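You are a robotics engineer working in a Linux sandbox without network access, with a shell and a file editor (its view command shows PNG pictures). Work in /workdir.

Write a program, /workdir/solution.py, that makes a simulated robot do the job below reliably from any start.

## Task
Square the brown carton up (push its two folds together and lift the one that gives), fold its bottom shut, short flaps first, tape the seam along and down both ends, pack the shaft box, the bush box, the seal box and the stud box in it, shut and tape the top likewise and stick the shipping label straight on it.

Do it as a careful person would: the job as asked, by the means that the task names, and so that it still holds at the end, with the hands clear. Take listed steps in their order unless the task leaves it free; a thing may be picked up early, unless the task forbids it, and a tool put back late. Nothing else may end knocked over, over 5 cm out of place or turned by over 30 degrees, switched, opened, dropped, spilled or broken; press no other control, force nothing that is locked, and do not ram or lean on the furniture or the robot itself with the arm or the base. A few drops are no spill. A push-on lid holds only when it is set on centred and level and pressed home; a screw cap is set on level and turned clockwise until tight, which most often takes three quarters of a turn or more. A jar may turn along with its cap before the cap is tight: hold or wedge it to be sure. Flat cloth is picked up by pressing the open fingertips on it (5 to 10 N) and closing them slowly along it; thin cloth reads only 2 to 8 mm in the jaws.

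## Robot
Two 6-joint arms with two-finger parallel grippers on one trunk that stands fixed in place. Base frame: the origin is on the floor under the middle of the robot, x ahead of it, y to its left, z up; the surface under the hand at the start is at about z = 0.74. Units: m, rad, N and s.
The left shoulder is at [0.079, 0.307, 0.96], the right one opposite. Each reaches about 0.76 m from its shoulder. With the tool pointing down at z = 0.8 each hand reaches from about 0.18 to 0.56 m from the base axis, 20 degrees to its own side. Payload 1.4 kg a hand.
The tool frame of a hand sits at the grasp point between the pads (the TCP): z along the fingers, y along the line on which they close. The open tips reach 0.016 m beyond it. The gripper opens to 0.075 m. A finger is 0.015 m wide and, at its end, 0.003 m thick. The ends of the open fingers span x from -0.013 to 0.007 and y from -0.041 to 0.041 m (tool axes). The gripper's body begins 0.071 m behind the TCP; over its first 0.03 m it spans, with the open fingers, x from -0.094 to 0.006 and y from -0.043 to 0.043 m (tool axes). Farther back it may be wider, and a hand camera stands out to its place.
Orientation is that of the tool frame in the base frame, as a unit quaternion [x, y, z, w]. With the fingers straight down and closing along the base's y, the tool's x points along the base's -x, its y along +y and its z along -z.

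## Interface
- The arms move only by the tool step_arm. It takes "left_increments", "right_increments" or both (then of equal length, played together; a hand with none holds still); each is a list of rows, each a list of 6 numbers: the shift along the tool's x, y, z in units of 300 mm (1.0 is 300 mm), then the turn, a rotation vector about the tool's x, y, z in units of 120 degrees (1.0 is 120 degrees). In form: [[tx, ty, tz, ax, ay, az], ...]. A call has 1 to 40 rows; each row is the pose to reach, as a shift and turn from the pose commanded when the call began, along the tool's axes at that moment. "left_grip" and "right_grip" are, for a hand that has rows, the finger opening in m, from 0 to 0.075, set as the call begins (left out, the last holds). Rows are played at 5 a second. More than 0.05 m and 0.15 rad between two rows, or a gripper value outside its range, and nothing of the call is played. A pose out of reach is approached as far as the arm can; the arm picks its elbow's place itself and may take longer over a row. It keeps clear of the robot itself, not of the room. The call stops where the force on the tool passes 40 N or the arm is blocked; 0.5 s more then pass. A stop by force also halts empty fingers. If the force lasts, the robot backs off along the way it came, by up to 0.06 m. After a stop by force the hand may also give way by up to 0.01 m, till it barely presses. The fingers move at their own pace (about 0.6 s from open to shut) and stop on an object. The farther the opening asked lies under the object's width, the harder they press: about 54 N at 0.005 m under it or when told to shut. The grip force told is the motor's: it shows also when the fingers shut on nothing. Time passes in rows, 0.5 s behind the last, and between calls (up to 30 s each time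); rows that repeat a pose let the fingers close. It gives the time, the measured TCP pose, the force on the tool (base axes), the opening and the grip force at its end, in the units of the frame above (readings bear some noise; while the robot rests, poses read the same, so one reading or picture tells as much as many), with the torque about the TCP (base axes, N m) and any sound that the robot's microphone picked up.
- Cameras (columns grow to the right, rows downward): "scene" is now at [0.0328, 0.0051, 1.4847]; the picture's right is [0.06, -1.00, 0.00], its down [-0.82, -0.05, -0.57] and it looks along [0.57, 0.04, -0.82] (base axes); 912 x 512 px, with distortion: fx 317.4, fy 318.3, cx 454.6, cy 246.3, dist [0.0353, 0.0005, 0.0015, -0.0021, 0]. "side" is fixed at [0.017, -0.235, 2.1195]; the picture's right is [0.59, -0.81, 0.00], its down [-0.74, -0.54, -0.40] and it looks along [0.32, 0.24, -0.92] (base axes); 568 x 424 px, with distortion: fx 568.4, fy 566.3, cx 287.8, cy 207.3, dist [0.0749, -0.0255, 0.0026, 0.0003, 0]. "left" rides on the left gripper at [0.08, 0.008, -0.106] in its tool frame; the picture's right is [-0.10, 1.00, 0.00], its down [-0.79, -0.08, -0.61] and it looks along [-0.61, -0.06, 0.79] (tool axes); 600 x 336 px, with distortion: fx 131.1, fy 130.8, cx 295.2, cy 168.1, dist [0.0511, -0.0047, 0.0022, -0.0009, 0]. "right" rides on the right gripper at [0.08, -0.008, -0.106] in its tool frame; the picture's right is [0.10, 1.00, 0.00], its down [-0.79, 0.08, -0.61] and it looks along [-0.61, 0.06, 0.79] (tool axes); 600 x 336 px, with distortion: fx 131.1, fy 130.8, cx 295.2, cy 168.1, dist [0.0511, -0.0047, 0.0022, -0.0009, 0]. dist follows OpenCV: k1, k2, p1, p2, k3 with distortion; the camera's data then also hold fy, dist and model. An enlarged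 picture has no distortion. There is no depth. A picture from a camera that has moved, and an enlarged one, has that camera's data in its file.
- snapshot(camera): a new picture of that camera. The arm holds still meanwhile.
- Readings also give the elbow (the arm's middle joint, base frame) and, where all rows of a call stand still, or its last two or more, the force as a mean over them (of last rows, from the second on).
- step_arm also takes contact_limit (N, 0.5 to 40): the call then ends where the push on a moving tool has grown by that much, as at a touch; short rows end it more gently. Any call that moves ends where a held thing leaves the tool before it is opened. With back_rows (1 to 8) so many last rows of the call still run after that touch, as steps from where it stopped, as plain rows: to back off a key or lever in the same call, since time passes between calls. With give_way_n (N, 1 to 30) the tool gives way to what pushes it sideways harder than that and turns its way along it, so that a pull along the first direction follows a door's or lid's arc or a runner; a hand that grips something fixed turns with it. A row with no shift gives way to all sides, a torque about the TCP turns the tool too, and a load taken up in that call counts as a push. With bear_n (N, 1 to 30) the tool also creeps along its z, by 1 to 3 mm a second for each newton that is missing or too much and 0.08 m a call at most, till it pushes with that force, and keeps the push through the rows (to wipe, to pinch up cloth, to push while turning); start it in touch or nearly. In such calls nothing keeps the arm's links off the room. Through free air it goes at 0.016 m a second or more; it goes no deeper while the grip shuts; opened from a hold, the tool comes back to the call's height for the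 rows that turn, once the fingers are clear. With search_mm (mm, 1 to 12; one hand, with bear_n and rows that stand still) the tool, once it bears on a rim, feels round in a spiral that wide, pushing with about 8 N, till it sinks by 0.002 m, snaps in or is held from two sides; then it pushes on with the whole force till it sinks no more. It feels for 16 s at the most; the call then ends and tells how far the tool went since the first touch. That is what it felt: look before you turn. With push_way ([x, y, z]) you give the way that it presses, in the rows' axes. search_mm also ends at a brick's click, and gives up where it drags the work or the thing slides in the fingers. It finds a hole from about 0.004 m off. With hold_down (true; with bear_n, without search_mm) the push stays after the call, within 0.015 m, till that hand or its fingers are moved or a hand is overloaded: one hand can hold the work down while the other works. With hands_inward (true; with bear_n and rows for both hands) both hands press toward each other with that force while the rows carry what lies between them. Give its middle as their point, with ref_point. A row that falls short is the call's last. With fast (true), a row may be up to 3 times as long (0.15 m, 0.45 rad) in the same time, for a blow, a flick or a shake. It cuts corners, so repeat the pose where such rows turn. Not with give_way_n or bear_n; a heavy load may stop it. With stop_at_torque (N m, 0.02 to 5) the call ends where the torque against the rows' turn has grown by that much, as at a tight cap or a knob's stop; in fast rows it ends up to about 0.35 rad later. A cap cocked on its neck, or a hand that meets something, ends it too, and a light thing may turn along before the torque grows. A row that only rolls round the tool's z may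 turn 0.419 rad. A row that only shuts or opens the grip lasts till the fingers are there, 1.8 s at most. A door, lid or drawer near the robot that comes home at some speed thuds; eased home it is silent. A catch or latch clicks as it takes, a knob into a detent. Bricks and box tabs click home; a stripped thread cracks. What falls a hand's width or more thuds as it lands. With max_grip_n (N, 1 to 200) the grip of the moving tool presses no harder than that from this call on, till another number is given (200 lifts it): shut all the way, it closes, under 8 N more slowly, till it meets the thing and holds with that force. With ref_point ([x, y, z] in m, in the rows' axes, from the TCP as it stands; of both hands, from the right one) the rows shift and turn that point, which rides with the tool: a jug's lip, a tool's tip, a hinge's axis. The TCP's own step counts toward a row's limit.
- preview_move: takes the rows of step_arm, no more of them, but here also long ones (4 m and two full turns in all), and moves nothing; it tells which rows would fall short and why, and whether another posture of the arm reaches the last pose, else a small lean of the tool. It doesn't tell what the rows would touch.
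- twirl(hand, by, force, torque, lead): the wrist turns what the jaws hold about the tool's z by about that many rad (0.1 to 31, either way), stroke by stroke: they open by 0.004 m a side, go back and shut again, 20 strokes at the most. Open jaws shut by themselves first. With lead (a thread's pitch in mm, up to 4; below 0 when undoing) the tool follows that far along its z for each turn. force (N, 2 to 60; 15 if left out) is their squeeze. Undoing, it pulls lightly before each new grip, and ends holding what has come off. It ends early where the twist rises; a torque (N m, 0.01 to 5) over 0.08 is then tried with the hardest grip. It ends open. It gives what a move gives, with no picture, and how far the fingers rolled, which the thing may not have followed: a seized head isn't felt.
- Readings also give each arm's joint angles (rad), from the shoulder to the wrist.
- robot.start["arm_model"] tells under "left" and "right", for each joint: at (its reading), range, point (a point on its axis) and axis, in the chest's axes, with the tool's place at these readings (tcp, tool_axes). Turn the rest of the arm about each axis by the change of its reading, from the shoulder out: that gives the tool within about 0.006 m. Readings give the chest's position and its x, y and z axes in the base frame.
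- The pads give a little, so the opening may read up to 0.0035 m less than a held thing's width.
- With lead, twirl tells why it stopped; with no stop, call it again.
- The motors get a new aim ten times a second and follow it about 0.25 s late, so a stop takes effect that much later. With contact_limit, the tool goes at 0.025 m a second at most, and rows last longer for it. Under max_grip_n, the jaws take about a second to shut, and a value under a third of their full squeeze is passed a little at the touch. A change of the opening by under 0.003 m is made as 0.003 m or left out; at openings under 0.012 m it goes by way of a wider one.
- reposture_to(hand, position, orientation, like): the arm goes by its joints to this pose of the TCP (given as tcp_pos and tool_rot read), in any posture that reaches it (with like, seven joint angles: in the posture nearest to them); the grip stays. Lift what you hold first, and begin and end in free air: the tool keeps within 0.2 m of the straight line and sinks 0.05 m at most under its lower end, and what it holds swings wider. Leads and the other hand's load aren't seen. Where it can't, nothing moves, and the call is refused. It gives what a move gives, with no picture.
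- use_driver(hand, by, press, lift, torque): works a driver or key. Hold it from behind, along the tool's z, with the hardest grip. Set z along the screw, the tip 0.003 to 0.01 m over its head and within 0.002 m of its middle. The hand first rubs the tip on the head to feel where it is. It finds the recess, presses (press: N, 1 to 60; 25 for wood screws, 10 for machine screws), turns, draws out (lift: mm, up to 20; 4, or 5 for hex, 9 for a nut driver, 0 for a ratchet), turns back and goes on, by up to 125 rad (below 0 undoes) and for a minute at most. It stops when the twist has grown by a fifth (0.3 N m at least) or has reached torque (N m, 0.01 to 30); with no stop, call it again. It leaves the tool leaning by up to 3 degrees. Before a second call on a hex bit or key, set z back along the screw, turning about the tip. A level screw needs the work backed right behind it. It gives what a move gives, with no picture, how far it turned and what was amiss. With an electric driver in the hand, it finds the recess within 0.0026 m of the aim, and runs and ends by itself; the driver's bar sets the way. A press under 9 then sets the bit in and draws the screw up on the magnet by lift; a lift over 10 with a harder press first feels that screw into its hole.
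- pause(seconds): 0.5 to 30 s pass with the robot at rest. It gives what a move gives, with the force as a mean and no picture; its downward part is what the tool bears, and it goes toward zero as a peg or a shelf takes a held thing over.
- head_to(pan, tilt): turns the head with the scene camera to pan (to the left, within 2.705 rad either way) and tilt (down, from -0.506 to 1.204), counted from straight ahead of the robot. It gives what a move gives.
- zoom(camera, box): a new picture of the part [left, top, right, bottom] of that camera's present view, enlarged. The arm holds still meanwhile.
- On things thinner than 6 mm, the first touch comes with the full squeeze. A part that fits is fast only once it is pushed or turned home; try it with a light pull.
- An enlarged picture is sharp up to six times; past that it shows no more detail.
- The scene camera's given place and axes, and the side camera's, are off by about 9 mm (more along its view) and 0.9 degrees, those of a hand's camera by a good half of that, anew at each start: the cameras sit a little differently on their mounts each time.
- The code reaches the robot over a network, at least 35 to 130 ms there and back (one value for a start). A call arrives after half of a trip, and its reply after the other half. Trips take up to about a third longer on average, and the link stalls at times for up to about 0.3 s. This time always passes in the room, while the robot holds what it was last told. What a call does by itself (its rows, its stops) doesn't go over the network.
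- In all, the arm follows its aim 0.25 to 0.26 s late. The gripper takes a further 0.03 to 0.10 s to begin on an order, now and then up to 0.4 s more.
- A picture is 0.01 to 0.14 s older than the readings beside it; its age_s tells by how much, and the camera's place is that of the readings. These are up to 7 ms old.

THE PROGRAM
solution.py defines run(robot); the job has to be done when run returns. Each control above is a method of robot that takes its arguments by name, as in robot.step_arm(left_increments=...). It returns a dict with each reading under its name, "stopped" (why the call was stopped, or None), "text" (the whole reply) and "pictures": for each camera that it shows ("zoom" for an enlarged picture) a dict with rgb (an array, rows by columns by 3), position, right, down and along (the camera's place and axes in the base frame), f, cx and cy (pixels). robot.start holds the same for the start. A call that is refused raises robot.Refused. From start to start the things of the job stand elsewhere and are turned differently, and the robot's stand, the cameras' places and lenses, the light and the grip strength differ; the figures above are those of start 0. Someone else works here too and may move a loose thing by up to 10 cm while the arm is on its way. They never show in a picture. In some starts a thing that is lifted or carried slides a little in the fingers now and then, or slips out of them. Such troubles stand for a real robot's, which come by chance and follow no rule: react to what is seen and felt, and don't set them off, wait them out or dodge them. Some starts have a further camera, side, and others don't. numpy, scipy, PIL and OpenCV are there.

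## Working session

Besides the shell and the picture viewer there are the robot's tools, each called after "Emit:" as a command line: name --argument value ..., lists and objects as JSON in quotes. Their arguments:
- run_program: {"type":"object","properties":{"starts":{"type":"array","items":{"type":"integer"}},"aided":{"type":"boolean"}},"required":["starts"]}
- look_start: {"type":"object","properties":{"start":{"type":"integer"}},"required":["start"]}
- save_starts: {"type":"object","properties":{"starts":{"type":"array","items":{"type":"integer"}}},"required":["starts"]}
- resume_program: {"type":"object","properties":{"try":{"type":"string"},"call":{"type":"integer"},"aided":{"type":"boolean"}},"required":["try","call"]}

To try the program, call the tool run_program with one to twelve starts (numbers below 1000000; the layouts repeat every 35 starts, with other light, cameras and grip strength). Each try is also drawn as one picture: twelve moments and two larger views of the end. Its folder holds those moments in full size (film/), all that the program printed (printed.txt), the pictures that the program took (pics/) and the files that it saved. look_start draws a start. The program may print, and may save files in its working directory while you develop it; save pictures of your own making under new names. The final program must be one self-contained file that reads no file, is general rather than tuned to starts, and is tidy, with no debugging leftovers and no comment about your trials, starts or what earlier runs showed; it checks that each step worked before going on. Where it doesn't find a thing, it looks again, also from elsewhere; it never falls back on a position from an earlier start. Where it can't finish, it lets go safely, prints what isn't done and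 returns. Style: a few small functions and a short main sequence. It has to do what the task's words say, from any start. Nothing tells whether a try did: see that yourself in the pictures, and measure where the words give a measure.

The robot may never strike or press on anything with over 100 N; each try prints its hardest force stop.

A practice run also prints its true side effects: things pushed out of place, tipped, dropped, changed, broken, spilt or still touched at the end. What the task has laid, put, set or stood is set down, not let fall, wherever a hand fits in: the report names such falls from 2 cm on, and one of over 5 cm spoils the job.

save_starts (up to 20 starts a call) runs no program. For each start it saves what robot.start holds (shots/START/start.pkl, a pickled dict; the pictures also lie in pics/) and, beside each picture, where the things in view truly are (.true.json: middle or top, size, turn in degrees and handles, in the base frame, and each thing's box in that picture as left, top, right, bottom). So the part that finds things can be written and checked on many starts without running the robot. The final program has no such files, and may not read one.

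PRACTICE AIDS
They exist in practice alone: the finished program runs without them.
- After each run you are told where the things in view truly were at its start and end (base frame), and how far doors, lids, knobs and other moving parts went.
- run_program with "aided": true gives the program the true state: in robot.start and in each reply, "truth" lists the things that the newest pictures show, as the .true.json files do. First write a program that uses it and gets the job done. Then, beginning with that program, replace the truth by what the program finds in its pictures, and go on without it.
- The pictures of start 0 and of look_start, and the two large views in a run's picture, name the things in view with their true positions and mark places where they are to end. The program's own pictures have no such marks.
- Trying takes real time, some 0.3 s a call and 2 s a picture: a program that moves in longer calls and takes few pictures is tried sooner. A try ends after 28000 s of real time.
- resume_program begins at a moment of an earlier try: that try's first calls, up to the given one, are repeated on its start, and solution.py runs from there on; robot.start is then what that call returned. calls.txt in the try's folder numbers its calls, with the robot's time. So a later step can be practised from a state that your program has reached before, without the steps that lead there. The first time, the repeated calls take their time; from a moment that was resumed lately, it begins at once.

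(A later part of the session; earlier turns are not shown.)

```bash
cd /workdir && ls && wc -l src/*.py dev/*.py && cat build.py && cat src/a_kin.py src/b_rig.py
```

```text
build.py
dev
mont.py
pics
runs
shots
solution.py
src
start0
tools_ov.py
v
  252 src/a_kin.py
  131 src/b_rig.py
   48 src/c_things.py
   72 src/d_see.py
  700 src/e_job.py
   77 dev/aid.py
   21 dev/col.py
   37 dev/debug.py
  146 dev/dv.py
   86 dev/ex.py
   69 dev/kin.py
   13 dev/lib.py
   31 dev/ov.py
   30 dev/plan.py
   18 dev/tops.py
   14 dev/x_data.py
    5 dev/x_label.py
   10 dev/x_t.py
 1760 total
"""build.py final | [aid] [RUN FIRST] [to LAST] [+file]"""
import sys, glob, pickle, re
a = sys.argv[1:]
parts = sorted(glob.glob('/workdir/src/*.py'))
text = lambda fs: ''.join(open(f).read() for f in fs)
if a == ['final']:
    s = re.sub(r'^ *log\(.*\n', '', text(parts), flags=re.M)
else:
    extra = [x[1:] for x in a if x[0] == '+']; a = [x for x in a if x[0] != '+']
    aid = 'aid' in a; a = [x for x in a if x != 'aid']; last = 99
    if 'to' in a: last = int(a[a.index('to') + 1]); a = a[:a.index('to')]
    run = glob.glob(f'/workdir/runs/{int(a[0]):03d}_*')[0].split('/')[-1] if a else None; first = int(a[1]) if a else 0
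    k = next(i for i, f in enumerate(parts) if 'e_job' in f)
    s = text(parts[:k] + ['/workdir/dev/aid.py'] * aid + parts[k:] + ['/workdir/dev/debug.py'] + extra) + f'FROM, FIRST, LAST = {run!r}, {first}, min({last}, len(STEPS) - 1)\n'
    if run: print(run, 'call', pickle.loads(pickle.load(open(f'/workdir/runs/{run}/steps.pk', 'rb'))[first])['n'])
open('/workdir/solution.py', 'w').write(s); compile(s, 'solution.py', 'exec')
"""Squares a flat carton, tapes its bottom, packs four boxes, tapes its top and labels it."""
import cv2
import numpy as np
from scipy import ndimage
from scipy.optimize import least_squares
from scipy.spatial.transform import Rotation

# ---------------------------------------------------------------- geometry

X, Y, Z = np.eye(3)
TABLE = 0.74
HANDS = ('left', 'right')
SIGN = {'left': 1, 'right': -1}


class Trouble(Exception):
    """A step did not work."""


def unit(v):
    return np.asarray(v, float) / np.linalg.norm(v)


def turn(axis, degrees):
    return Rotation.from_rotvec(np.radians(degrees) * unit(axis)).as_matrix()


def pose(p=(0, 0, 0), R=np.eye(3)):
    T = np.eye(4)
    T[:3, :3], T[:3, 3] = R, p
    return T


def flat(x, y, yaw, z=TABLE):
    return pose([x, y, z], turn(Z, yaw))


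def yaw_of(T):
    return np.degrees(np.arctan2(T[1, 0], T[0, 0]))


def wrap(degrees, period=360):
    return (degrees + period / 2) % period - period / 2


def put(T, points):
    return np.asarray(points, float) @ T[:3, :3].T + T[:3, 3]


def moved(T, shift):
    return pose(T[:3, 3] + shift, T[:3, :3])


def backed(T, distance):
    return moved(T, -distance * T[:3, 2])


def axes(z, x):
    z = unit(z)
    x = unit(x - np.dot(x, z) * z)
    return np.column_stack([x, np.cross(z, x), z])


def aim(azimuth, lean=0, roll=0):
    """Tool pointing down, then leant toward the azimuth, with the camera on the other side."""
    return turn(Z, azimuth) @ turn(Y, -lean) @ axes(-Z, -X) @ turn(Z, roll)


def tip(p, R):
    """Tool pose with the fingertips at p."""
    return pose(np.asarray(p, float) - 0.016 * R[:, 2], R)


def tip_of(T):
    return put(T, 0.016 * Z)


def gap(A, B):
    return np.linalg.norm(A[:3, 3] - B[:3, 3]), Rotation.from_matrix(A[:3, :3].T @ B[:3, :3]).magnitude()


def between(A, B, s):
    step = Rotation.from_matrix(A[:3, :3].T @ B[:3, :3]).as_rotvec()
    return pose(A[:3, 3] + s * (B[:3, 3] - A[:3, 3]), A[:3, :3] @ Rotation.from_rotvec(s * step).as_matrix())


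# ---------------------------------------------------------------- the arms

LOW = np.array([-1.9, -1.536, 0.44, -1.536, -1.536, -2.059])
HIGH = np.array([1.9, 2.059, 3.054, 1.536, 1.536, 2.059])
STIFFNESS = np.array([80., 80, 80, 10, 10, 10])
UPPER, FORE, CRANK, WRIST, PALM = 0.264, 0.2522, 0.2402, 0.0739, np.array([0.044, 0, 0.1664])


def shoulder(hand):
    return np.array([0.06, 0.3 * SIGN[hand], 0.96])


def joints(hand, T):
    """Joint angles for a tool pose; out of reach, those of the stretched arm."""
    p = put(T, -PALM) - shoulder(hand)
    yaw = np.arctan2(p[1], p[0])
    x, _, z = (turn(Z, -np.degrees(yaw)) @ T[:3, :3]).T
    pitch = (np.arctan2(z[0], z[2]) + 0.5) % (2 * np.pi) - 0.5
    r, h = np.hypot(p[0], p[1]) - 0.02 - WRIST * np.sin(pitch), p[2] - WRIST * np.cos(pitch)
    c = np.clip((r * r + h * h - UPPER ** 2 - FORE ** 2) / (2 * UPPER * FORE), -1, 1)
    lift = np.arctan2(r, h) - np.arctan2(FORE * np.sqrt(1 - c * c), UPPER + FORE * c)
    elbow = np.arccos(c) + CRANK
    x0 = np.array([np.cos(pitch), 0, -np.sin(pitch)])
    roll = np.arctan2(np.cross(x0, x) @ z, x0 @ x)
    return np.array([yaw, lift, elbow, pitch - lift - elbow, np.arcsin(np.clip(z[1], -1, 1)), roll])


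def margin(hand, poses):
    """Least distance of the joints from their limits over these poses."""
    q = np.array([joints(hand, T) for T in np.reshape(poses, (-1, 4, 4))])
    return min((q - LOW).min(), (HIGH - q).min())


def chain(hand, q):
    """Shoulder, elbow and both wrist points, and the tool pose, for rows of joint angles."""
    yaw, lift, elbow, pitch, swing, roll = np.atleast_2d(q).T
    out = np.column_stack([np.cos(yaw), np.sin(yaw), 0 * yaw])
    points = [shoulder(hand) + 0.02 * out]
    for length, a in ((UPPER, lift), (FORE, lift + elbow - CRANK), (WRIST, lift + elbow + pitch)):
        points.append(points[-1] + length * (np.sin(a)[:, None] * out + np.cos(a)[:, None] * Z))
    R = (Rotation.from_euler('ZYX', np.column_stack([yaw, lift + elbow + pitch, -swing]))
         * Rotation.from_rotvec(roll[:, None] * Z)).as_matrix()
    T = np.tile(np.eye(4), (len(yaw), 1, 1))
    T[:, :3, :3], T[:, :3, 3] = R, points[-1] + R @ PALM
    return np.stack(points, 1), T


def tool(hand, q):
    return chain(hand, q)[1][0]


def jacobian(hand, q, point):
    T = chain(hand, np.vstack([q, q + 1e-5 * np.eye(6)]))[1]
    places = (T @ np.linalg.inv(T[0]) @ np.r_[point, 1])[:, :3]
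    return (places[1:] - places[0]).T / 1e-5


def lead_for(hand, T, force, point=None):
    """How far the commands of the soft joints must lead for the hand to push with this force."""
    return jacobian(hand, joints(hand, T), tip_of(T) if point is None else point).T @ force / STIFFNESS


def force_of(hand, T, lead, point=None):
    weight = np.array([1, 1, 1, 3, 3, 3.])
    J = jacobian(hand, joints(hand, T), tip_of(T) if point is None else point)
    return np.linalg.lstsq(J.T * weight[:, None], STIFFNESS * lead * weight, rcond=None)[0]


def pushing(hand, T, force, point=None):
    """The command under which the hand stands at T and pushes with this force."""
    return tool(hand, joints(hand, T) + lead_for(hand, T, force, point))


# ---------------------------------------------------------------- keeping clear

def rod(a, b, radius, count):
    """Balls (x, y, z, radius) in a row."""
    return np.c_[np.linspace(a, b, count), np.full(count, radius)]


def hand_balls(opening):
    balls = [rod([x, -0.027, -0.084], [x, 0.027, -0.084], 0.017, 3) for x in (-0.01, -0.044, -0.078)]
    balls += [rod([-0.044, 0, -0.12], [-0.044, 0, -0.15], 0.032, 2), rod([0.02, 0, -0.113], [0.06, 0, -0.118], 0.009, 3),
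              rod([0.09, 0, -0.122], [0.09, 0, -0.122], 0.019, 1)]
    for side in (1, -1):
        near, far = side * (opening / 2 + 0.002), side * (opening / 2 + 0.011)
        balls += [rod([0, near, 0.011], [-0.002, far, -0.06], 0.005, 6),
                  rod([-0.004, near, 0.011], [-0.079, far, -0.063], 0.005, 7)]
    return np.vstack(balls)


def arm_balls(hand, q, riding):
    """Balls of the arm and of all that rides with its tool, for rows of joint angles."""
    points, T = chain(hand, q)
    parts = []
    for link, radius, shares in ((0, 0.045, (0.4, 0.6, 0.8, 1)), (1, 0.04, (0.15, 0.3, 0.45, 0.6, 0.75, 0.9)), (2, 0.038, (0, 0.5, 1))):
        for s in shares:
            parts.append(np.c_[points[:, link] + s * (points[:, link + 1] - points[:, link]), np.full(len(T), radius)])
    carried = np.einsum('nij,bj->nbi', T[:, :3, :3], riding[:, :3]) + T[:, None, :3, 3]
    radii = np.broadcast_to(riding[:, 3:], carried.shape[:2] + (1,))
    return np.concatenate([np.stack(parts, 1), np.concatenate([carried, radii], 2)], 1)


def block(T, low, high):
    """An obstacle that spans from low to high in the frame T."""
    return T @ pose(np.add(low, high) / 2), np.subtract(high, low) / 2


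def clearance(balls, blocks, others=None):
    """Least free distance of each row of balls."""
    least = np.full(len(balls), 1.0)
    for T, half in blocks:
        d = np.abs((balls[..., :3] - T[:3, 3]) @ T[:3, :3]) - half
        d = np.linalg.norm(np.maximum(d, 0), axis=-1) + np.minimum(d.max(-1), 0) - balls[..., 3]
        least = np.minimum(least, d.min(1))
    if others is not None:
        a, b = balls[..., :3], others[:, :3]
        d = np.sqrt(np.abs((a * a).sum(-1)[..., None] + (b * b).sum(-1) - 2 * a @ b.T))
        least = np.minimum(least, (d - balls[..., 3:] - others[:, 3]).min((1, 2)))
    return least


BODY = [block(pose(), [-0.07, -0.41, 0.8], [0.16, 0.41, 0.89]), block(pose(), [-0.07, -0.04, 0.8], [0.01, 0.04, 1.5])]
LEVER = np.array([0.45, 0.45, 0.35, 0.25, 0.2, 0.12])


def route(start, goal, clear, room=0.03):
    """Joint angles to pass from start to goal; clear tells the free distance for rows of them."""
    ends = np.array([start, goal])
    at_ends = clear(ends) - 0.002

    def length(a, b):
        return np.linalg.norm((a - b) * LEVER, axis=-1)

    def free(a, b):
        q = np.linspace(a, b, int(length(a, b) / 0.012) + 2)
        return (clear(q) >= np.minimum(room, (at_ends + 0.1 * length(q[:, None], ends)).min(1))).all()

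    if free(start, goal):
        return [goal]
    chance = np.random.default_rng(0)
    trees = [[[start]], [[goal]]]
    for n in range(1500):
        mine, other = trees[n % 2], trees[1 - n % 2]
        spread = chance.choice([0.03, 0.07, 0.15])
        q = np.clip(chance.choice(ends + np.outer([1, -1], goal - start) * chance.random() ** 2 / 2)
                    + chance.normal(0, spread, 6) / LEVER / 1.5, LOW + 0.08, HIGH - 0.08)
        branch = min(mine, key=lambda b: length(b[-1], q))
        if not free(branch[-1], q):
            continue
        mine.append(branch + [q])
        facing = min(other, key=lambda b: length(b[-1], q))
        if free(q, facing[-1]):
            return shortened((mine[-1] + facing[::-1])[::1 - 2 * (n % 2)], free)[1:]
    raise Trouble('the arm found no free way')


def shortened(path, free):
    for _ in range(3):
        path = [path[0]] + [q for a, b in zip(path, path[1:]) for q in np.linspace(a, b, 4)[1:]]
        kept, i = [path[0]], 0
        while i < len(path) - 1:
            i = next((k for k in range(len(path) - 1, i + 1, -1) if free(path[i], path[k])), i + 1)
            kept.append(path[i])
        path = kept[::-1]
    return path[::-1]


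# ---------------------------------------------------------------- moving

NOTHING = np.zeros((0, 4))


class Rig:
    """The robot, with what it was last told and what is known of the room."""

    def __init__(self, robot):
        self.robot, self.now = robot, dict(robot.start)
        self.told = {hand: self.at(hand) for hand in HANDS}
        self.lead = {hand: np.zeros(6) for hand in HANDS}
        self.load = {hand: NOTHING for hand in HANDS}
        self.blocks, self.places, self.heard = {}, {}, ''
        self.mount = np.eye(4)

    def call(self, name, **arguments):
        reply = getattr(self.robot, name)(**arguments)
        self.now.update(reply)
        self.heard += str(reply.get('heard') or '')
        return reply

    def at(self, hand):
        return pose(self.now[hand + '_tcp_pos'], Rotation.from_quat(self.now[hand + '_tool_rot']).as_matrix())

    def opening(self, hand):
        return self.now[hand + '_opening']

    def force(self, hand, point=None):
        """The hand's push, reckoned from how far it lags behind its command."""
        return force_of(hand, self.at(hand), joints(hand, self.told[hand]) - joints(hand, self.at(hand)), point)

    def play(self, rows, grip=None, **options):
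        """Runs the hands through their rows of poses; False if they were stopped."""
        count = max(map(len, rows.values()))
        for first in range(0, count, 40):
            arguments = dict(options)
            for hand, poses in rows.items():
                poses = (poses + poses[-1:] * count)[first:min(count, first + 40)]
                steps = np.linalg.inv(self.told[hand]) @ np.array(poses)
                turns = Rotation.from_matrix(steps[:, :3, :3]).as_rotvec() / np.radians(120)
                arguments[hand + '_increments'] = np.c_[steps[:, :3, 3] / 0.3, turns].tolist()
                if first == 0 and hand in (grip or {}):
                    arguments[hand + '_grip'] = float(grip[hand])
                self.told[hand] = poses[-1]
            reply = self.call('step_arm', **arguments)
            if reply['stopped'] or any('out of reach' in key for key in reply):
                self.told.update({hand: self.at(hand) for hand in rows})
                return False
        return True

    def move(self, goals, step=0.025, grip=None, wait=0, **options):
        """Straight moves through the poses that goals gives for each hand, the hands in step."""
        goals = {hand: [self.told[hand]] + list(np.reshape(poses, (-1, 4, 4))) for hand, poses in goals.items()}
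        rows = {hand: [] for hand in goals}
        for legs in zip(*(zip(poses, poses[1:]) for poses in goals.values())):
            count = int(max(max(d / step, a / min(0.12, 6 * step)) for d, a in (gap(*leg) for leg in legs))) + 1
            for hand, leg in zip(goals, legs):
                rows[hand] += [between(*leg, (i + 1) / count) for i in range(count)]
        return self.play({hand: poses + poses[-1:] * wait for hand, poses in rows.items()}, grip, **options)

    def shift(self, step=0.02, **shifts):
        """Moves hands from where they truly are, which ends any push."""
        for hand in shifts:
            self.lead[hand] = np.zeros(6)
        self.move({hand: [self.at(hand), moved(self.at(hand), shift)] for hand, shift in shifts.items()}, step)

    def grip(self, hand, opening, force=200):
        self.play({hand: [self.told[hand]] * (3 if force == 200 else 7)}, {hand: opening}, max_grip_n=force)
        return self.opening(hand)

    def track(self, goals, cap=8, tries=1, step=0.02):
        """Goes through the poses with the commands leading by the arms' lag, up to cap newtons; gives the last miss."""
        for poses in zip(*(np.reshape(poses, (-1, 4, 4)) for poses in goals.values())):
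            aims = dict(zip(goals, poses))
            for _ in range(tries):
                self.move({hand: tool(hand, joints(hand, T) + self.lead[hand]) for hand, T in aims.items()}, step)
                for hand, T in aims.items():
                    lead = self.lead[hand] + joints(hand, T) - joints(hand, self.at(hand))
                    self.lead[hand] = lead * min(1, cap / (np.linalg.norm(force_of(hand, T, lead)) + 1e-9))
                miss = max(gap(self.at(hand), T)[0] for hand, T in aims.items())
                if miss < 0.003:
                    break
        return miss

    def riding(self, hand, opening=None):
        return np.vstack([hand_balls(self.opening(hand) if opening is None else opening), self.load[hand]])

    def obstacles(self, ignore=()):
        return BODY + [b for name, blocks in self.blocks.items() if name not in ignore for b in blocks]

    def rate(self, hand, poses, ignore=(), opening=0.0, load=NOTHING):
        """Least room to spare over these poses, in m; a tenth of a radian in a joint counts as 0.01."""
        q = np.array([joints(hand, T) for T in np.reshape(poses, (-1, 4, 4))])
        spare = 0.1 * min((q - LOW).min(), (HIGH - q).min())
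        if spare < 0:
            return spare - 1
        riding = np.vstack([hand_balls(opening), load])
        return min(spare, clearance(arm_balls(hand, q, riding), self.obstacles(ignore)).min())

    def travel(self, hand, goal, opening=None, step=0.04):
        """Goes round everything to the goal."""
        other = HANDS[hand == 'left']
        others = arm_balls(other, joints(other, self.at(other)), self.riding(other))[0]
        riding, blocks = np.vstack([self.riding(hand), self.riding(hand, opening)]), self.obstacles()
        if margin(hand, goal) < 0:
            raise Trouble('a place is out of reach')
        q, rows = joints(hand, self.told[hand]), []
        for via in route(q, joints(hand, goal), lambda q: clearance(arm_balls(hand, q, riding), blocks, others)):
            probe = chain(hand, np.linspace(q, via, 21))[1]
            count = int(20 * max(max(d / step, a / 0.12) for d, a in map(gap, probe, probe[1:]))) + 1
            rows += list(chain(hand, np.linspace(q, via, count + 1)[1:])[1]) + [probe[-1]]
            q = via
        self.lead[hand] = np.zeros(6)
        if not self.play({hand: rows}, None if opening is None else {hand: opening}):
            raise Trouble('an arm was stopped on its way')

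    def retire(self, *hands):
        """Takes the hands out of the camera's way."""
        for hand in hands or HANDS:
            self.travel(hand, pose([0.2, 0.62 * SIGN[hand], 1.0], aim(55 * SIGN[hand])))


def best(options, score, least=0.002, what='room'):
    """The option with the highest score."""
    top, choice = max(((score(option), option) for option in options), key=lambda pair: pair[0], default=(-1, None))
    if top < least:
        raise Trouble(f'there is no {what}')
    return choice
```

```bash
cd /workdir && cat src/c_things.py src/d_see.py dev/debug.py dev/aid.py dev/x_label.py
```

```text
# ---------------------------------------------------------------- the things

# The carton's frame lies on the table under the middle of its walls, x across it and y along its seam.
LENGTH, WIDTH, DEPTH, FLAP = 0.122, 0.087, 0.0505, 0.086   # half sizes of the walls, and a flap's length
CREASE = {'bottom': FLAP + 2 * DEPTH, 'top': 2 * DEPTH + 0.002}   # height of the long creases with that end up
BOXES = {'shaft box': (0.096, 0.052, 0.05), 'bush box': (0.072, 0.046, 0.034),
         'seal box': (0.056, 0.05, 0.026), 'stud box': (0.084, 0.032, 0.028)}
SHAPES = {name: [([-a / 2, -b / 2, 0], [a / 2, b / 2, c])] for name, (a, b, c) in BOXES.items()}
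SHAPES.update({
    'gun': [([-0.154, -0.03, 0.01], [-0.02, -0.004, 0.048]), ([-0.02, -0.05, 0], [0.096, 0.063, 0.058]),
            ([0.09, -0.064, 0], [0.154, -0.015, 0.058])],
    'feeder': [([-0.085, -0.062, 0], [0.062, 0.062, 0.077])],
    'flat': [([-0.137, -0.292, 0], [0.137, 0.122, 0.014])],
    'lying': [([-0.137, -0.125, 0], [0.137, 0.125, 0.178])]})
for end, height in CREASE.items():
    walls = ([-0.09, -0.125, 0], [0.09, 0.125, height + 0.003])
    SHAPES[end + ' shut'] = [walls]
    SHAPES[end + ' ajar'] = [(walls[0], [0.09, 0.125, height + 0.06])]
    SHAPES[end + ' open'] = [([-0.09, -0.125, 0], [0.09, 0.125, height + FLAP])]

# The gun's frame lies under its middle as it rests on its side, x from the handle toward the roller.
ROLLER, HANDLE = np.array([0.141, -0.05, 0.029]), np.array([-0.05, -0.0168, 0.025])
GUN_BALLS = np.vstack([rod([-0.14, -0.0168, 0.029], [-0.03, -0.0168, 0.029], 0.018, 6),
                       rod([0.141, -0.05, 0.013], [0.141, -0.05, 0.045], 0.0125, 3),
                       rod([0.08, -0.03, 0.013], [0.125, -0.04, 0.013], 0.012, 3)]
                      + [rod([0.04 + 0.033 * np.cos(a), 0.0075 + 0.033 * np.sin(a), 0.024],
                             [0.04 + 0.033 * np.cos(a), 0.0075 + 0.033 * np.sin(a), 0.035], 0.024, 2)
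                         for a in np.arange(8) * np.pi / 4])


def balls_of(name, T=np.eye(4)):
    """Balls that fill the gun or a box, whose frame is T."""
    if name == 'gun':
        balls = GUN_BALLS
    else:
        a, b, c = BOXES[name]
        balls = np.vstack([rod([0.012 - a / 2, y, z], [a / 2 - 0.012, y, z], 0.013, 4)
                           for y in (0.012 - b / 2, b / 2 - 0.012) for z in (0.013, c - 0.012)])
    return np.c_[put(T, balls[:, :3]), balls[:, 3]]


def note(rig, name, T, shape=None):
    """Keeps where a thing is, for the arms to go round it."""
    rig.places[name] = T
    rig.blocks[name] = [block(T, *corners) for corners in SHAPES[shape or name]]
    return T


# ---------------------------------------------------------------- seeing

class View:
    """A picture with its camera."""

    def __init__(self, picture, error=np.eye(4)):
        self.rgb = np.asarray(picture['rgb'])
        self.eye = pose(picture['position'], np.column_stack([picture[k] for k in ('right', 'down', 'along')])) @ error
        self.focus = np.array([picture['f'], picture.get('fy', picture['f'])])
        self.middle = np.array([picture['cx'], picture['cy']])
        self.lens = np.array(picture.get('dist', np.zeros(5)), float)

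    def pixels(self, points):
        d = (np.asarray(points, float) - self.eye[:3, 3]) @ self.eye[:3, :3]
        x, y = d[..., 0] / d[..., 2], d[..., 1] / d[..., 2]
        k1, k2, p1, p2, k3 = self.lens
        r = x * x + y * y
        s = 1 + r * (k1 + r * (k2 + r * k3))
        bent = np.stack([x * s + 2 * p1 * x * y + p2 * (r + 2 * x * x), y * s + p1 * (r + 2 * y * y) + 2 * p2 * x * y], -1)
        return self.middle + self.focus * bent

    def plan(self, z, step=0.002, corner=(0.1, -0.85), size=(0.95, 1.7)):
        """The picture laid on a level plane, and where each of its pixels lies."""
        xs, ys = (np.arange(c, c + s, step) for c, s in zip(corner, size))
        points = np.stack([*np.meshgrid(xs, ys, indexing='ij'), np.full((len(xs), len(ys)), z)], -1)
        uv = self.pixels(points).astype(np.float32)
        return cv2.remap(self.rgb, uv[..., 0], uv[..., 1], cv2.INTER_LINEAR), points[..., :2]


def look(rig, point=None, radius=None):
    """A new head picture, enlarged round the point if one is given."""
    if point is None:
        rig.wide = rig.call('snapshot', camera='scene')['pictures']['scene']
        return View(rig.wide, rig.mount)
    wide = View(rig.wide, rig.mount)
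    height, width = wide.rgb.shape[:2]
    half = min(height / 2, wide.focus[1] * radius / np.linalg.norm(point - wide.eye[:3, 3])) * np.array([width / height, 1])
    middle = np.clip(wide.pixels(point), half, [width, height] - half)
    box = [int(round(v)) for v in (*(middle - half), *(middle + half))]
    return View(rig.call('zoom', camera='scene', box=box)['pictures']['zoom'], rig.mount)


def colours(rgb):
    """Hue in degrees, saturation and brightness."""
    return np.moveaxis(cv2.cvtColor(cv2.GaussianBlur(rgb, (0, 0), 0.8).astype(np.float32) / 255, cv2.COLOR_RGB2HSV), -1, 0)


def patches(mask, least=1):
    """The connected parts of a mask, the largest first."""
    labels, _ = ndimage.label(mask)
    sizes = np.bincount(labels.ravel())
    return [labels == i for i in np.argsort(-sizes) if i and sizes[i] >= least]


def find_table(rig, view):
    """The table's edges and the leaflet that stands on it."""
    rgb, places = view.plan(TABLE, 0.004)
    hue, saturation, value = colours(rgb)
    wood = ndimage.binary_opening((abs(hue - 40) < 22) & (saturation > 0.25), iterations=2)
    top = places[patches(wood)[0]]
    near = np.percentile(top[:, 0], 0.3) + 0.012
    right, left = np.percentile(top[top[:, 0] < near + 0.4, 1], [0.2, 99.8])
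    rig.table = block(pose(), [near, right, -2], [near + 0.7, left, 0])
    rig.blocks['table'] = [block(pose(), [near - 0.02, right, 0.6], [1.2, left, TABLE])]
    pale = (saturation < 0.5 * np.median(saturation[wood])) & (value > np.median(value[wood])) & (places[..., 0] > near + 0.35)
    sheet = places[patches(ndimage.binary_opening(ndimage.binary_closing(pale, iterations=2), iterations=2))[0]]
    foot = np.percentile(sheet[:, 0], 1)
    right, left = np.percentile(sheet[sheet[:, 0] < foot + 0.06, 1], [1, 99])
    rig.blocks['leaflet'] = [block(pose([foot - 0.005, 0, TABLE], turn(Y, 12)), [0, right - 0.01, 0], [0.12, left + 0.01, 0.29])]
    log('table', near, rig.table[0][1, 3] + rig.table[1][1] * np.array([-1, 1]), 'leaflet', foot, right, left)


# ---- development only
import pickle, time, traceback
from PIL import Image
np.set_printoptions(precision=3, suppress=True, linewidth=200)
T0 = time.time()
def log(*a): print(*a, file=open('o.txt', 'a'))
def shot(rig, name, camera='scene'):
    Image.fromarray(rig.call('snapshot', camera=camera)['pictures'][camera]['rgb']).save(name + '.png')
_call = Rig.call
def call(self, name, **k):
    self.n = getattr(self, 'n', 0) + 1; r = _call(self, name, **k)
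    short = [v for a, v in r.items() if 'out of reach' in a]
    if r.get('stopped') or short: log('  STOP', self.n, str(r['stopped'])[:100], [x[:100] for x in short])
    return r
Rig.call = call
def run(robot):
    global STEPS
    rig = Rig(robot); states = {}
    if 'choose' in globals(): STEPS = choose(rig) or STEPS
    if FROM:
        states = {k: v for k, v in pickle.load(open(f'/workdir/runs/{FROM}/steps.pk', 'rb')).items() if k <= FIRST}
        state = pickle.loads(states[FIRST]); state['now'].update(rig.now); rig.__dict__.update(state)
    def keep(i):
        states[i] = pickle.dumps({**{k: v for k, v in rig.__dict__.items() if k != 'robot'}, 'now': {k: v for k, v in rig.now.items() if k not in ('pictures', 'text')}})
        pickle.dump(states, open('steps.pk', 'wb'))
    for i, (name, step) in list(enumerate(STEPS))[FIRST:LAST + 1]:
        keep(i); log(f'== {i} {name}: call {getattr(rig, "n", 0)} t {rig.now["time"]:.0f} cpu {time.process_time():.0f} real {time.time() - T0:.0f}')
        try: step(rig)
        except Exception:
            log(traceback.format_exc()[-900:]); shot(rig, 'fail'); return
    keep(i + 1); log(f'== {i + 1} end: call {rig.n} t {rig.now["time"]:.0f} real {time.time() - T0:.0f}')
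    if 'extra' in globals(): extra(rig)
IDS = {0: (0.715, 0.474), 1: (0.628, 0.256), 2: (0.681, 0.296), 3: (0.618, 0.419), 4: (0.514, 0.372), 5: (0.657, 0.217), 6: (0.479, 0.432), 7: (0.678, 0.203), 8: (0.653, 0.43), 9: (0.573, 0.331), 10: (0.731, 0.395), 11: (0.6, 0.187), 12: (0.474, 0.52), 13: (0.656, 0.513), 14: (0.576, 0.382), 15: (0.595, 0.473), 16: (0.575, 0.201), 17: (0.651, 0.368), 18: (0.563, 0.183), 19: (0.605, 0.214), 20: (0.662, 0.332), 21: (0.704, 0.321), 22: (0.412, 0.265), 23: (0.738, 0.358), 24: (0.559, 0.278), 25: (0.53, 0.38), 26: (0.72, 0.479), 27: (0.393, 0.534), 28: (0.616, 0.397), 29: (0.576, 0.41), 30: (0.654, 0.459), 31: (0.648, 0.315), 32: (0.541, 0.229), 33: (0.555, 0.318), 34: (0.573, 0.582)}
def layout(rig):
    c = truth(rig)['shaft box']['centre'][:2]; return min(IDS, key=lambda s: np.hypot(*np.subtract(IDS[s], c)))


# ---- aided perception
def truth(rig, snap=True, at=None, radius=0.2):
    seen = rig.__dict__.setdefault('seen', {})
    t = {x['name'].replace('brown carton ', ''): x for x in rig.now.get('truth', [])}
    if any('wall' in k for k in t):
        for k in [k for k in seen if 'wall' in k]: del seen[k]
    seen.update(t)
    return seen
_plain = Rig.call
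def _keeping(self, name, **k):
    truth(self); r = _plain(self, name, **k); truth(self); return r
Rig.call = _keeping
def true_tube(t):
    est = []
    for k in ('left wall', 'right wall', 'back wall'):
        if k not in t: continue
        x = t[k]; c = np.array(x['centre']); a = unit(x['axis']); d = c - x['pivot']; d = unit(d - (d @ a) * a)
        if k == 'back wall': s = 180 - x['now']; l = d; w = turn(a, s - 180) @ l; c = c - 0.087 * w
        else: s = x['now']; w = d if k == 'right wall' else -d; l = turn(a, 180 - s) @ w; c = c + 0.122 * l * (1 if k == 'right wall' else -1)
        est.append(np.r_[c, a, l, w, s])
    if not est: return None
    e = np.mean(est, 0); return dict(c=e[:3], a=unit(e[3:6]), l=unit(e[6:9]), w=unit(e[9:12]), s=e[12])
def need(rig, test, at=None, radius=0.2):
    for n in range(2):
        t = truth(rig, True, at, radius)
        if test(t): return t
        rig.retire()
    raise Trouble('not seen')
def true_pose(x): return flat(*x['centre'][:2], x['yaw'], x['foot_top_z'][0])
def survey(rig):
    rig.blocks['table'] = [block(pose(), [0.15, -1, 0.6], [1.2, 1, 0.82])]
    truth(rig, False); rig.retire(); rig.call('head_to', pan=0, tilt=1.05); look(rig)
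    find_table(rig, View(rig.now['pictures']['scene']))
    t = rig.seen
    lb = t['shipping label']; F = flat(*lb['centre'][:2], lb['yaw'] + 90) @ pose([0.026, 0, 0]); note(rig, 'feeder', F); find_label(rig)
    rig.places['gun home'] = find_gun(rig); find_carton(rig, 'flat')
    for name in BOXES: find_box(rig, name)
def find_gun(rig):
    t = truth(rig, True, rig.places['gun'][:3, 3] if 'gun' in rig.places else rig.seen['red tape gun']['centre'], 0.08)
    case(rig, 'gun', t['red tape gun']['centre'], 0.18); log('gun', t['red tape gun']['centre'], t['red tape gun']['yaw'], t['red tape gun']['tilt'])
    return note(rig, 'gun', true_pose(t['red tape gun'])) if 'red tape gun' in t else rig.places['gun']
def find_box(rig, name):
    t = truth(rig, True, rig.places[name][:3, 3] if name in rig.places else rig.seen[name]['centre'], 0.1)
    if name in t: log(name, t[name]['centre'], t[name]['yaw'], t[name]['tilt'])
    return note(rig, name, true_pose(t[name])) if name in t else rig.places[name]
def flaps(t): return ' '.join(f"{''.join(w[0] for w in k.split())}={x['now']:.0f}" for k, x in sorted(t.items()) if 'now' in x and abs(x['now']) > 2)
def find_carton(rig, shape):
    t = need(rig, true_tube, rig.places['carton'][:3, 3] + 0.07 * Z if 'carton' in rig.places else None); f = true_tube(t); yaw = np.degrees(np.arctan2(-f['l'][0], f['l'][1]))
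    C = flat(*f['c'][:2], yaw)
    if shape == 'flat': C = C @ pose([0, 0.087, 0])
    case(rig, shape, C[:3, 3] + 0.08 * Z, 0.25)
    log('carton', shape, C[:2, 3], round(f['c'][2], 3), round(yaw, 1), flaps(t))
    return note(rig, 'carton', C, shape)
def find_shear(rig, C):
    f = true_tube(truth(rig)); return round(f['s'], 1) if f else -1
def true_gun(rig):
    G = rig.at('right') @ np.linalg.inv(TAPING_GRASP)
    x = truth(rig, True, put(G, ROLLER), 0.1).get('red tape gun')
    if not x: return None
    c = put(G, [0, 0, 0.029]); h = put(G, [-0.0935, -0.0168, 0.029])
    R = Rotation.align_vectors([np.subtract(x['handles'][0], x['centre']), G[:3, 2]], [h - c, G[:3, 2]], weights=[100, 0.001])[0].as_matrix()
    return np.array(x['centre']) + R @ (put(G, ROLLER) - c), put(G, ROLLER)
def find_roller(rig): case(rig, 'roller', true_gun(rig)[1], 0.2); return true_gun(rig)[0]
def roller_report(rig, C, end):
    g = true_gun(rig); t = truth(rig, False); f = true_tube(t)
    if g is None: return ''
    return (f"true {(put(np.linalg.inv(C), g[0]) - (CREASE[end] + 0.0035) * Z) * 1000} read {(put(np.linalg.inv(C), g[1]) - (CREASE[end] + 0.0035) * Z) * 1000}".replace('  ', ' '),
            (put(np.linalg.inv(C), f['c'])[:2] * 1000).round() if f else '')
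def case(rig, name, point, radius):
    look(rig, np.asarray(point, float), radius)
    with open('cases.pk', 'ab') as f: pickle.dump((name, rig.n, rig.now['pictures']['zoom'], dict(rig.seen), {h: (rig.at(h), rig.opening(h)) for h in HANDS}), f)
def find_label(rig):
    x = truth(rig)['shipping label']; rig.places['label'] = flat(*x['centre'][:2], x['yaw'] + 90, 0.815); return rig.places['label']
def find_held_label(rig, P):
    case(rig, 'label', P[:3, 3], 0.13); x = truth(rig)['shipping label']; log('label', x['centre'], x['yaw'], x['tilt'], x['foot_top_z']); return flat(*x['centre'][:2], x['yaw'] + 90, P[2, 3])
def label_test(rig):
    C = rig.places['carton']
    stick_label(rig, [pose(put(C, [0.0, y, 0.0138]), turn(Z, a)) for a in range(-60, 150, 15) for y in (-0.17, -0.1)])
def choose(rig):
    if layout(rig) in (32, 12): return (STEPS[0], ('label', label_test))
```

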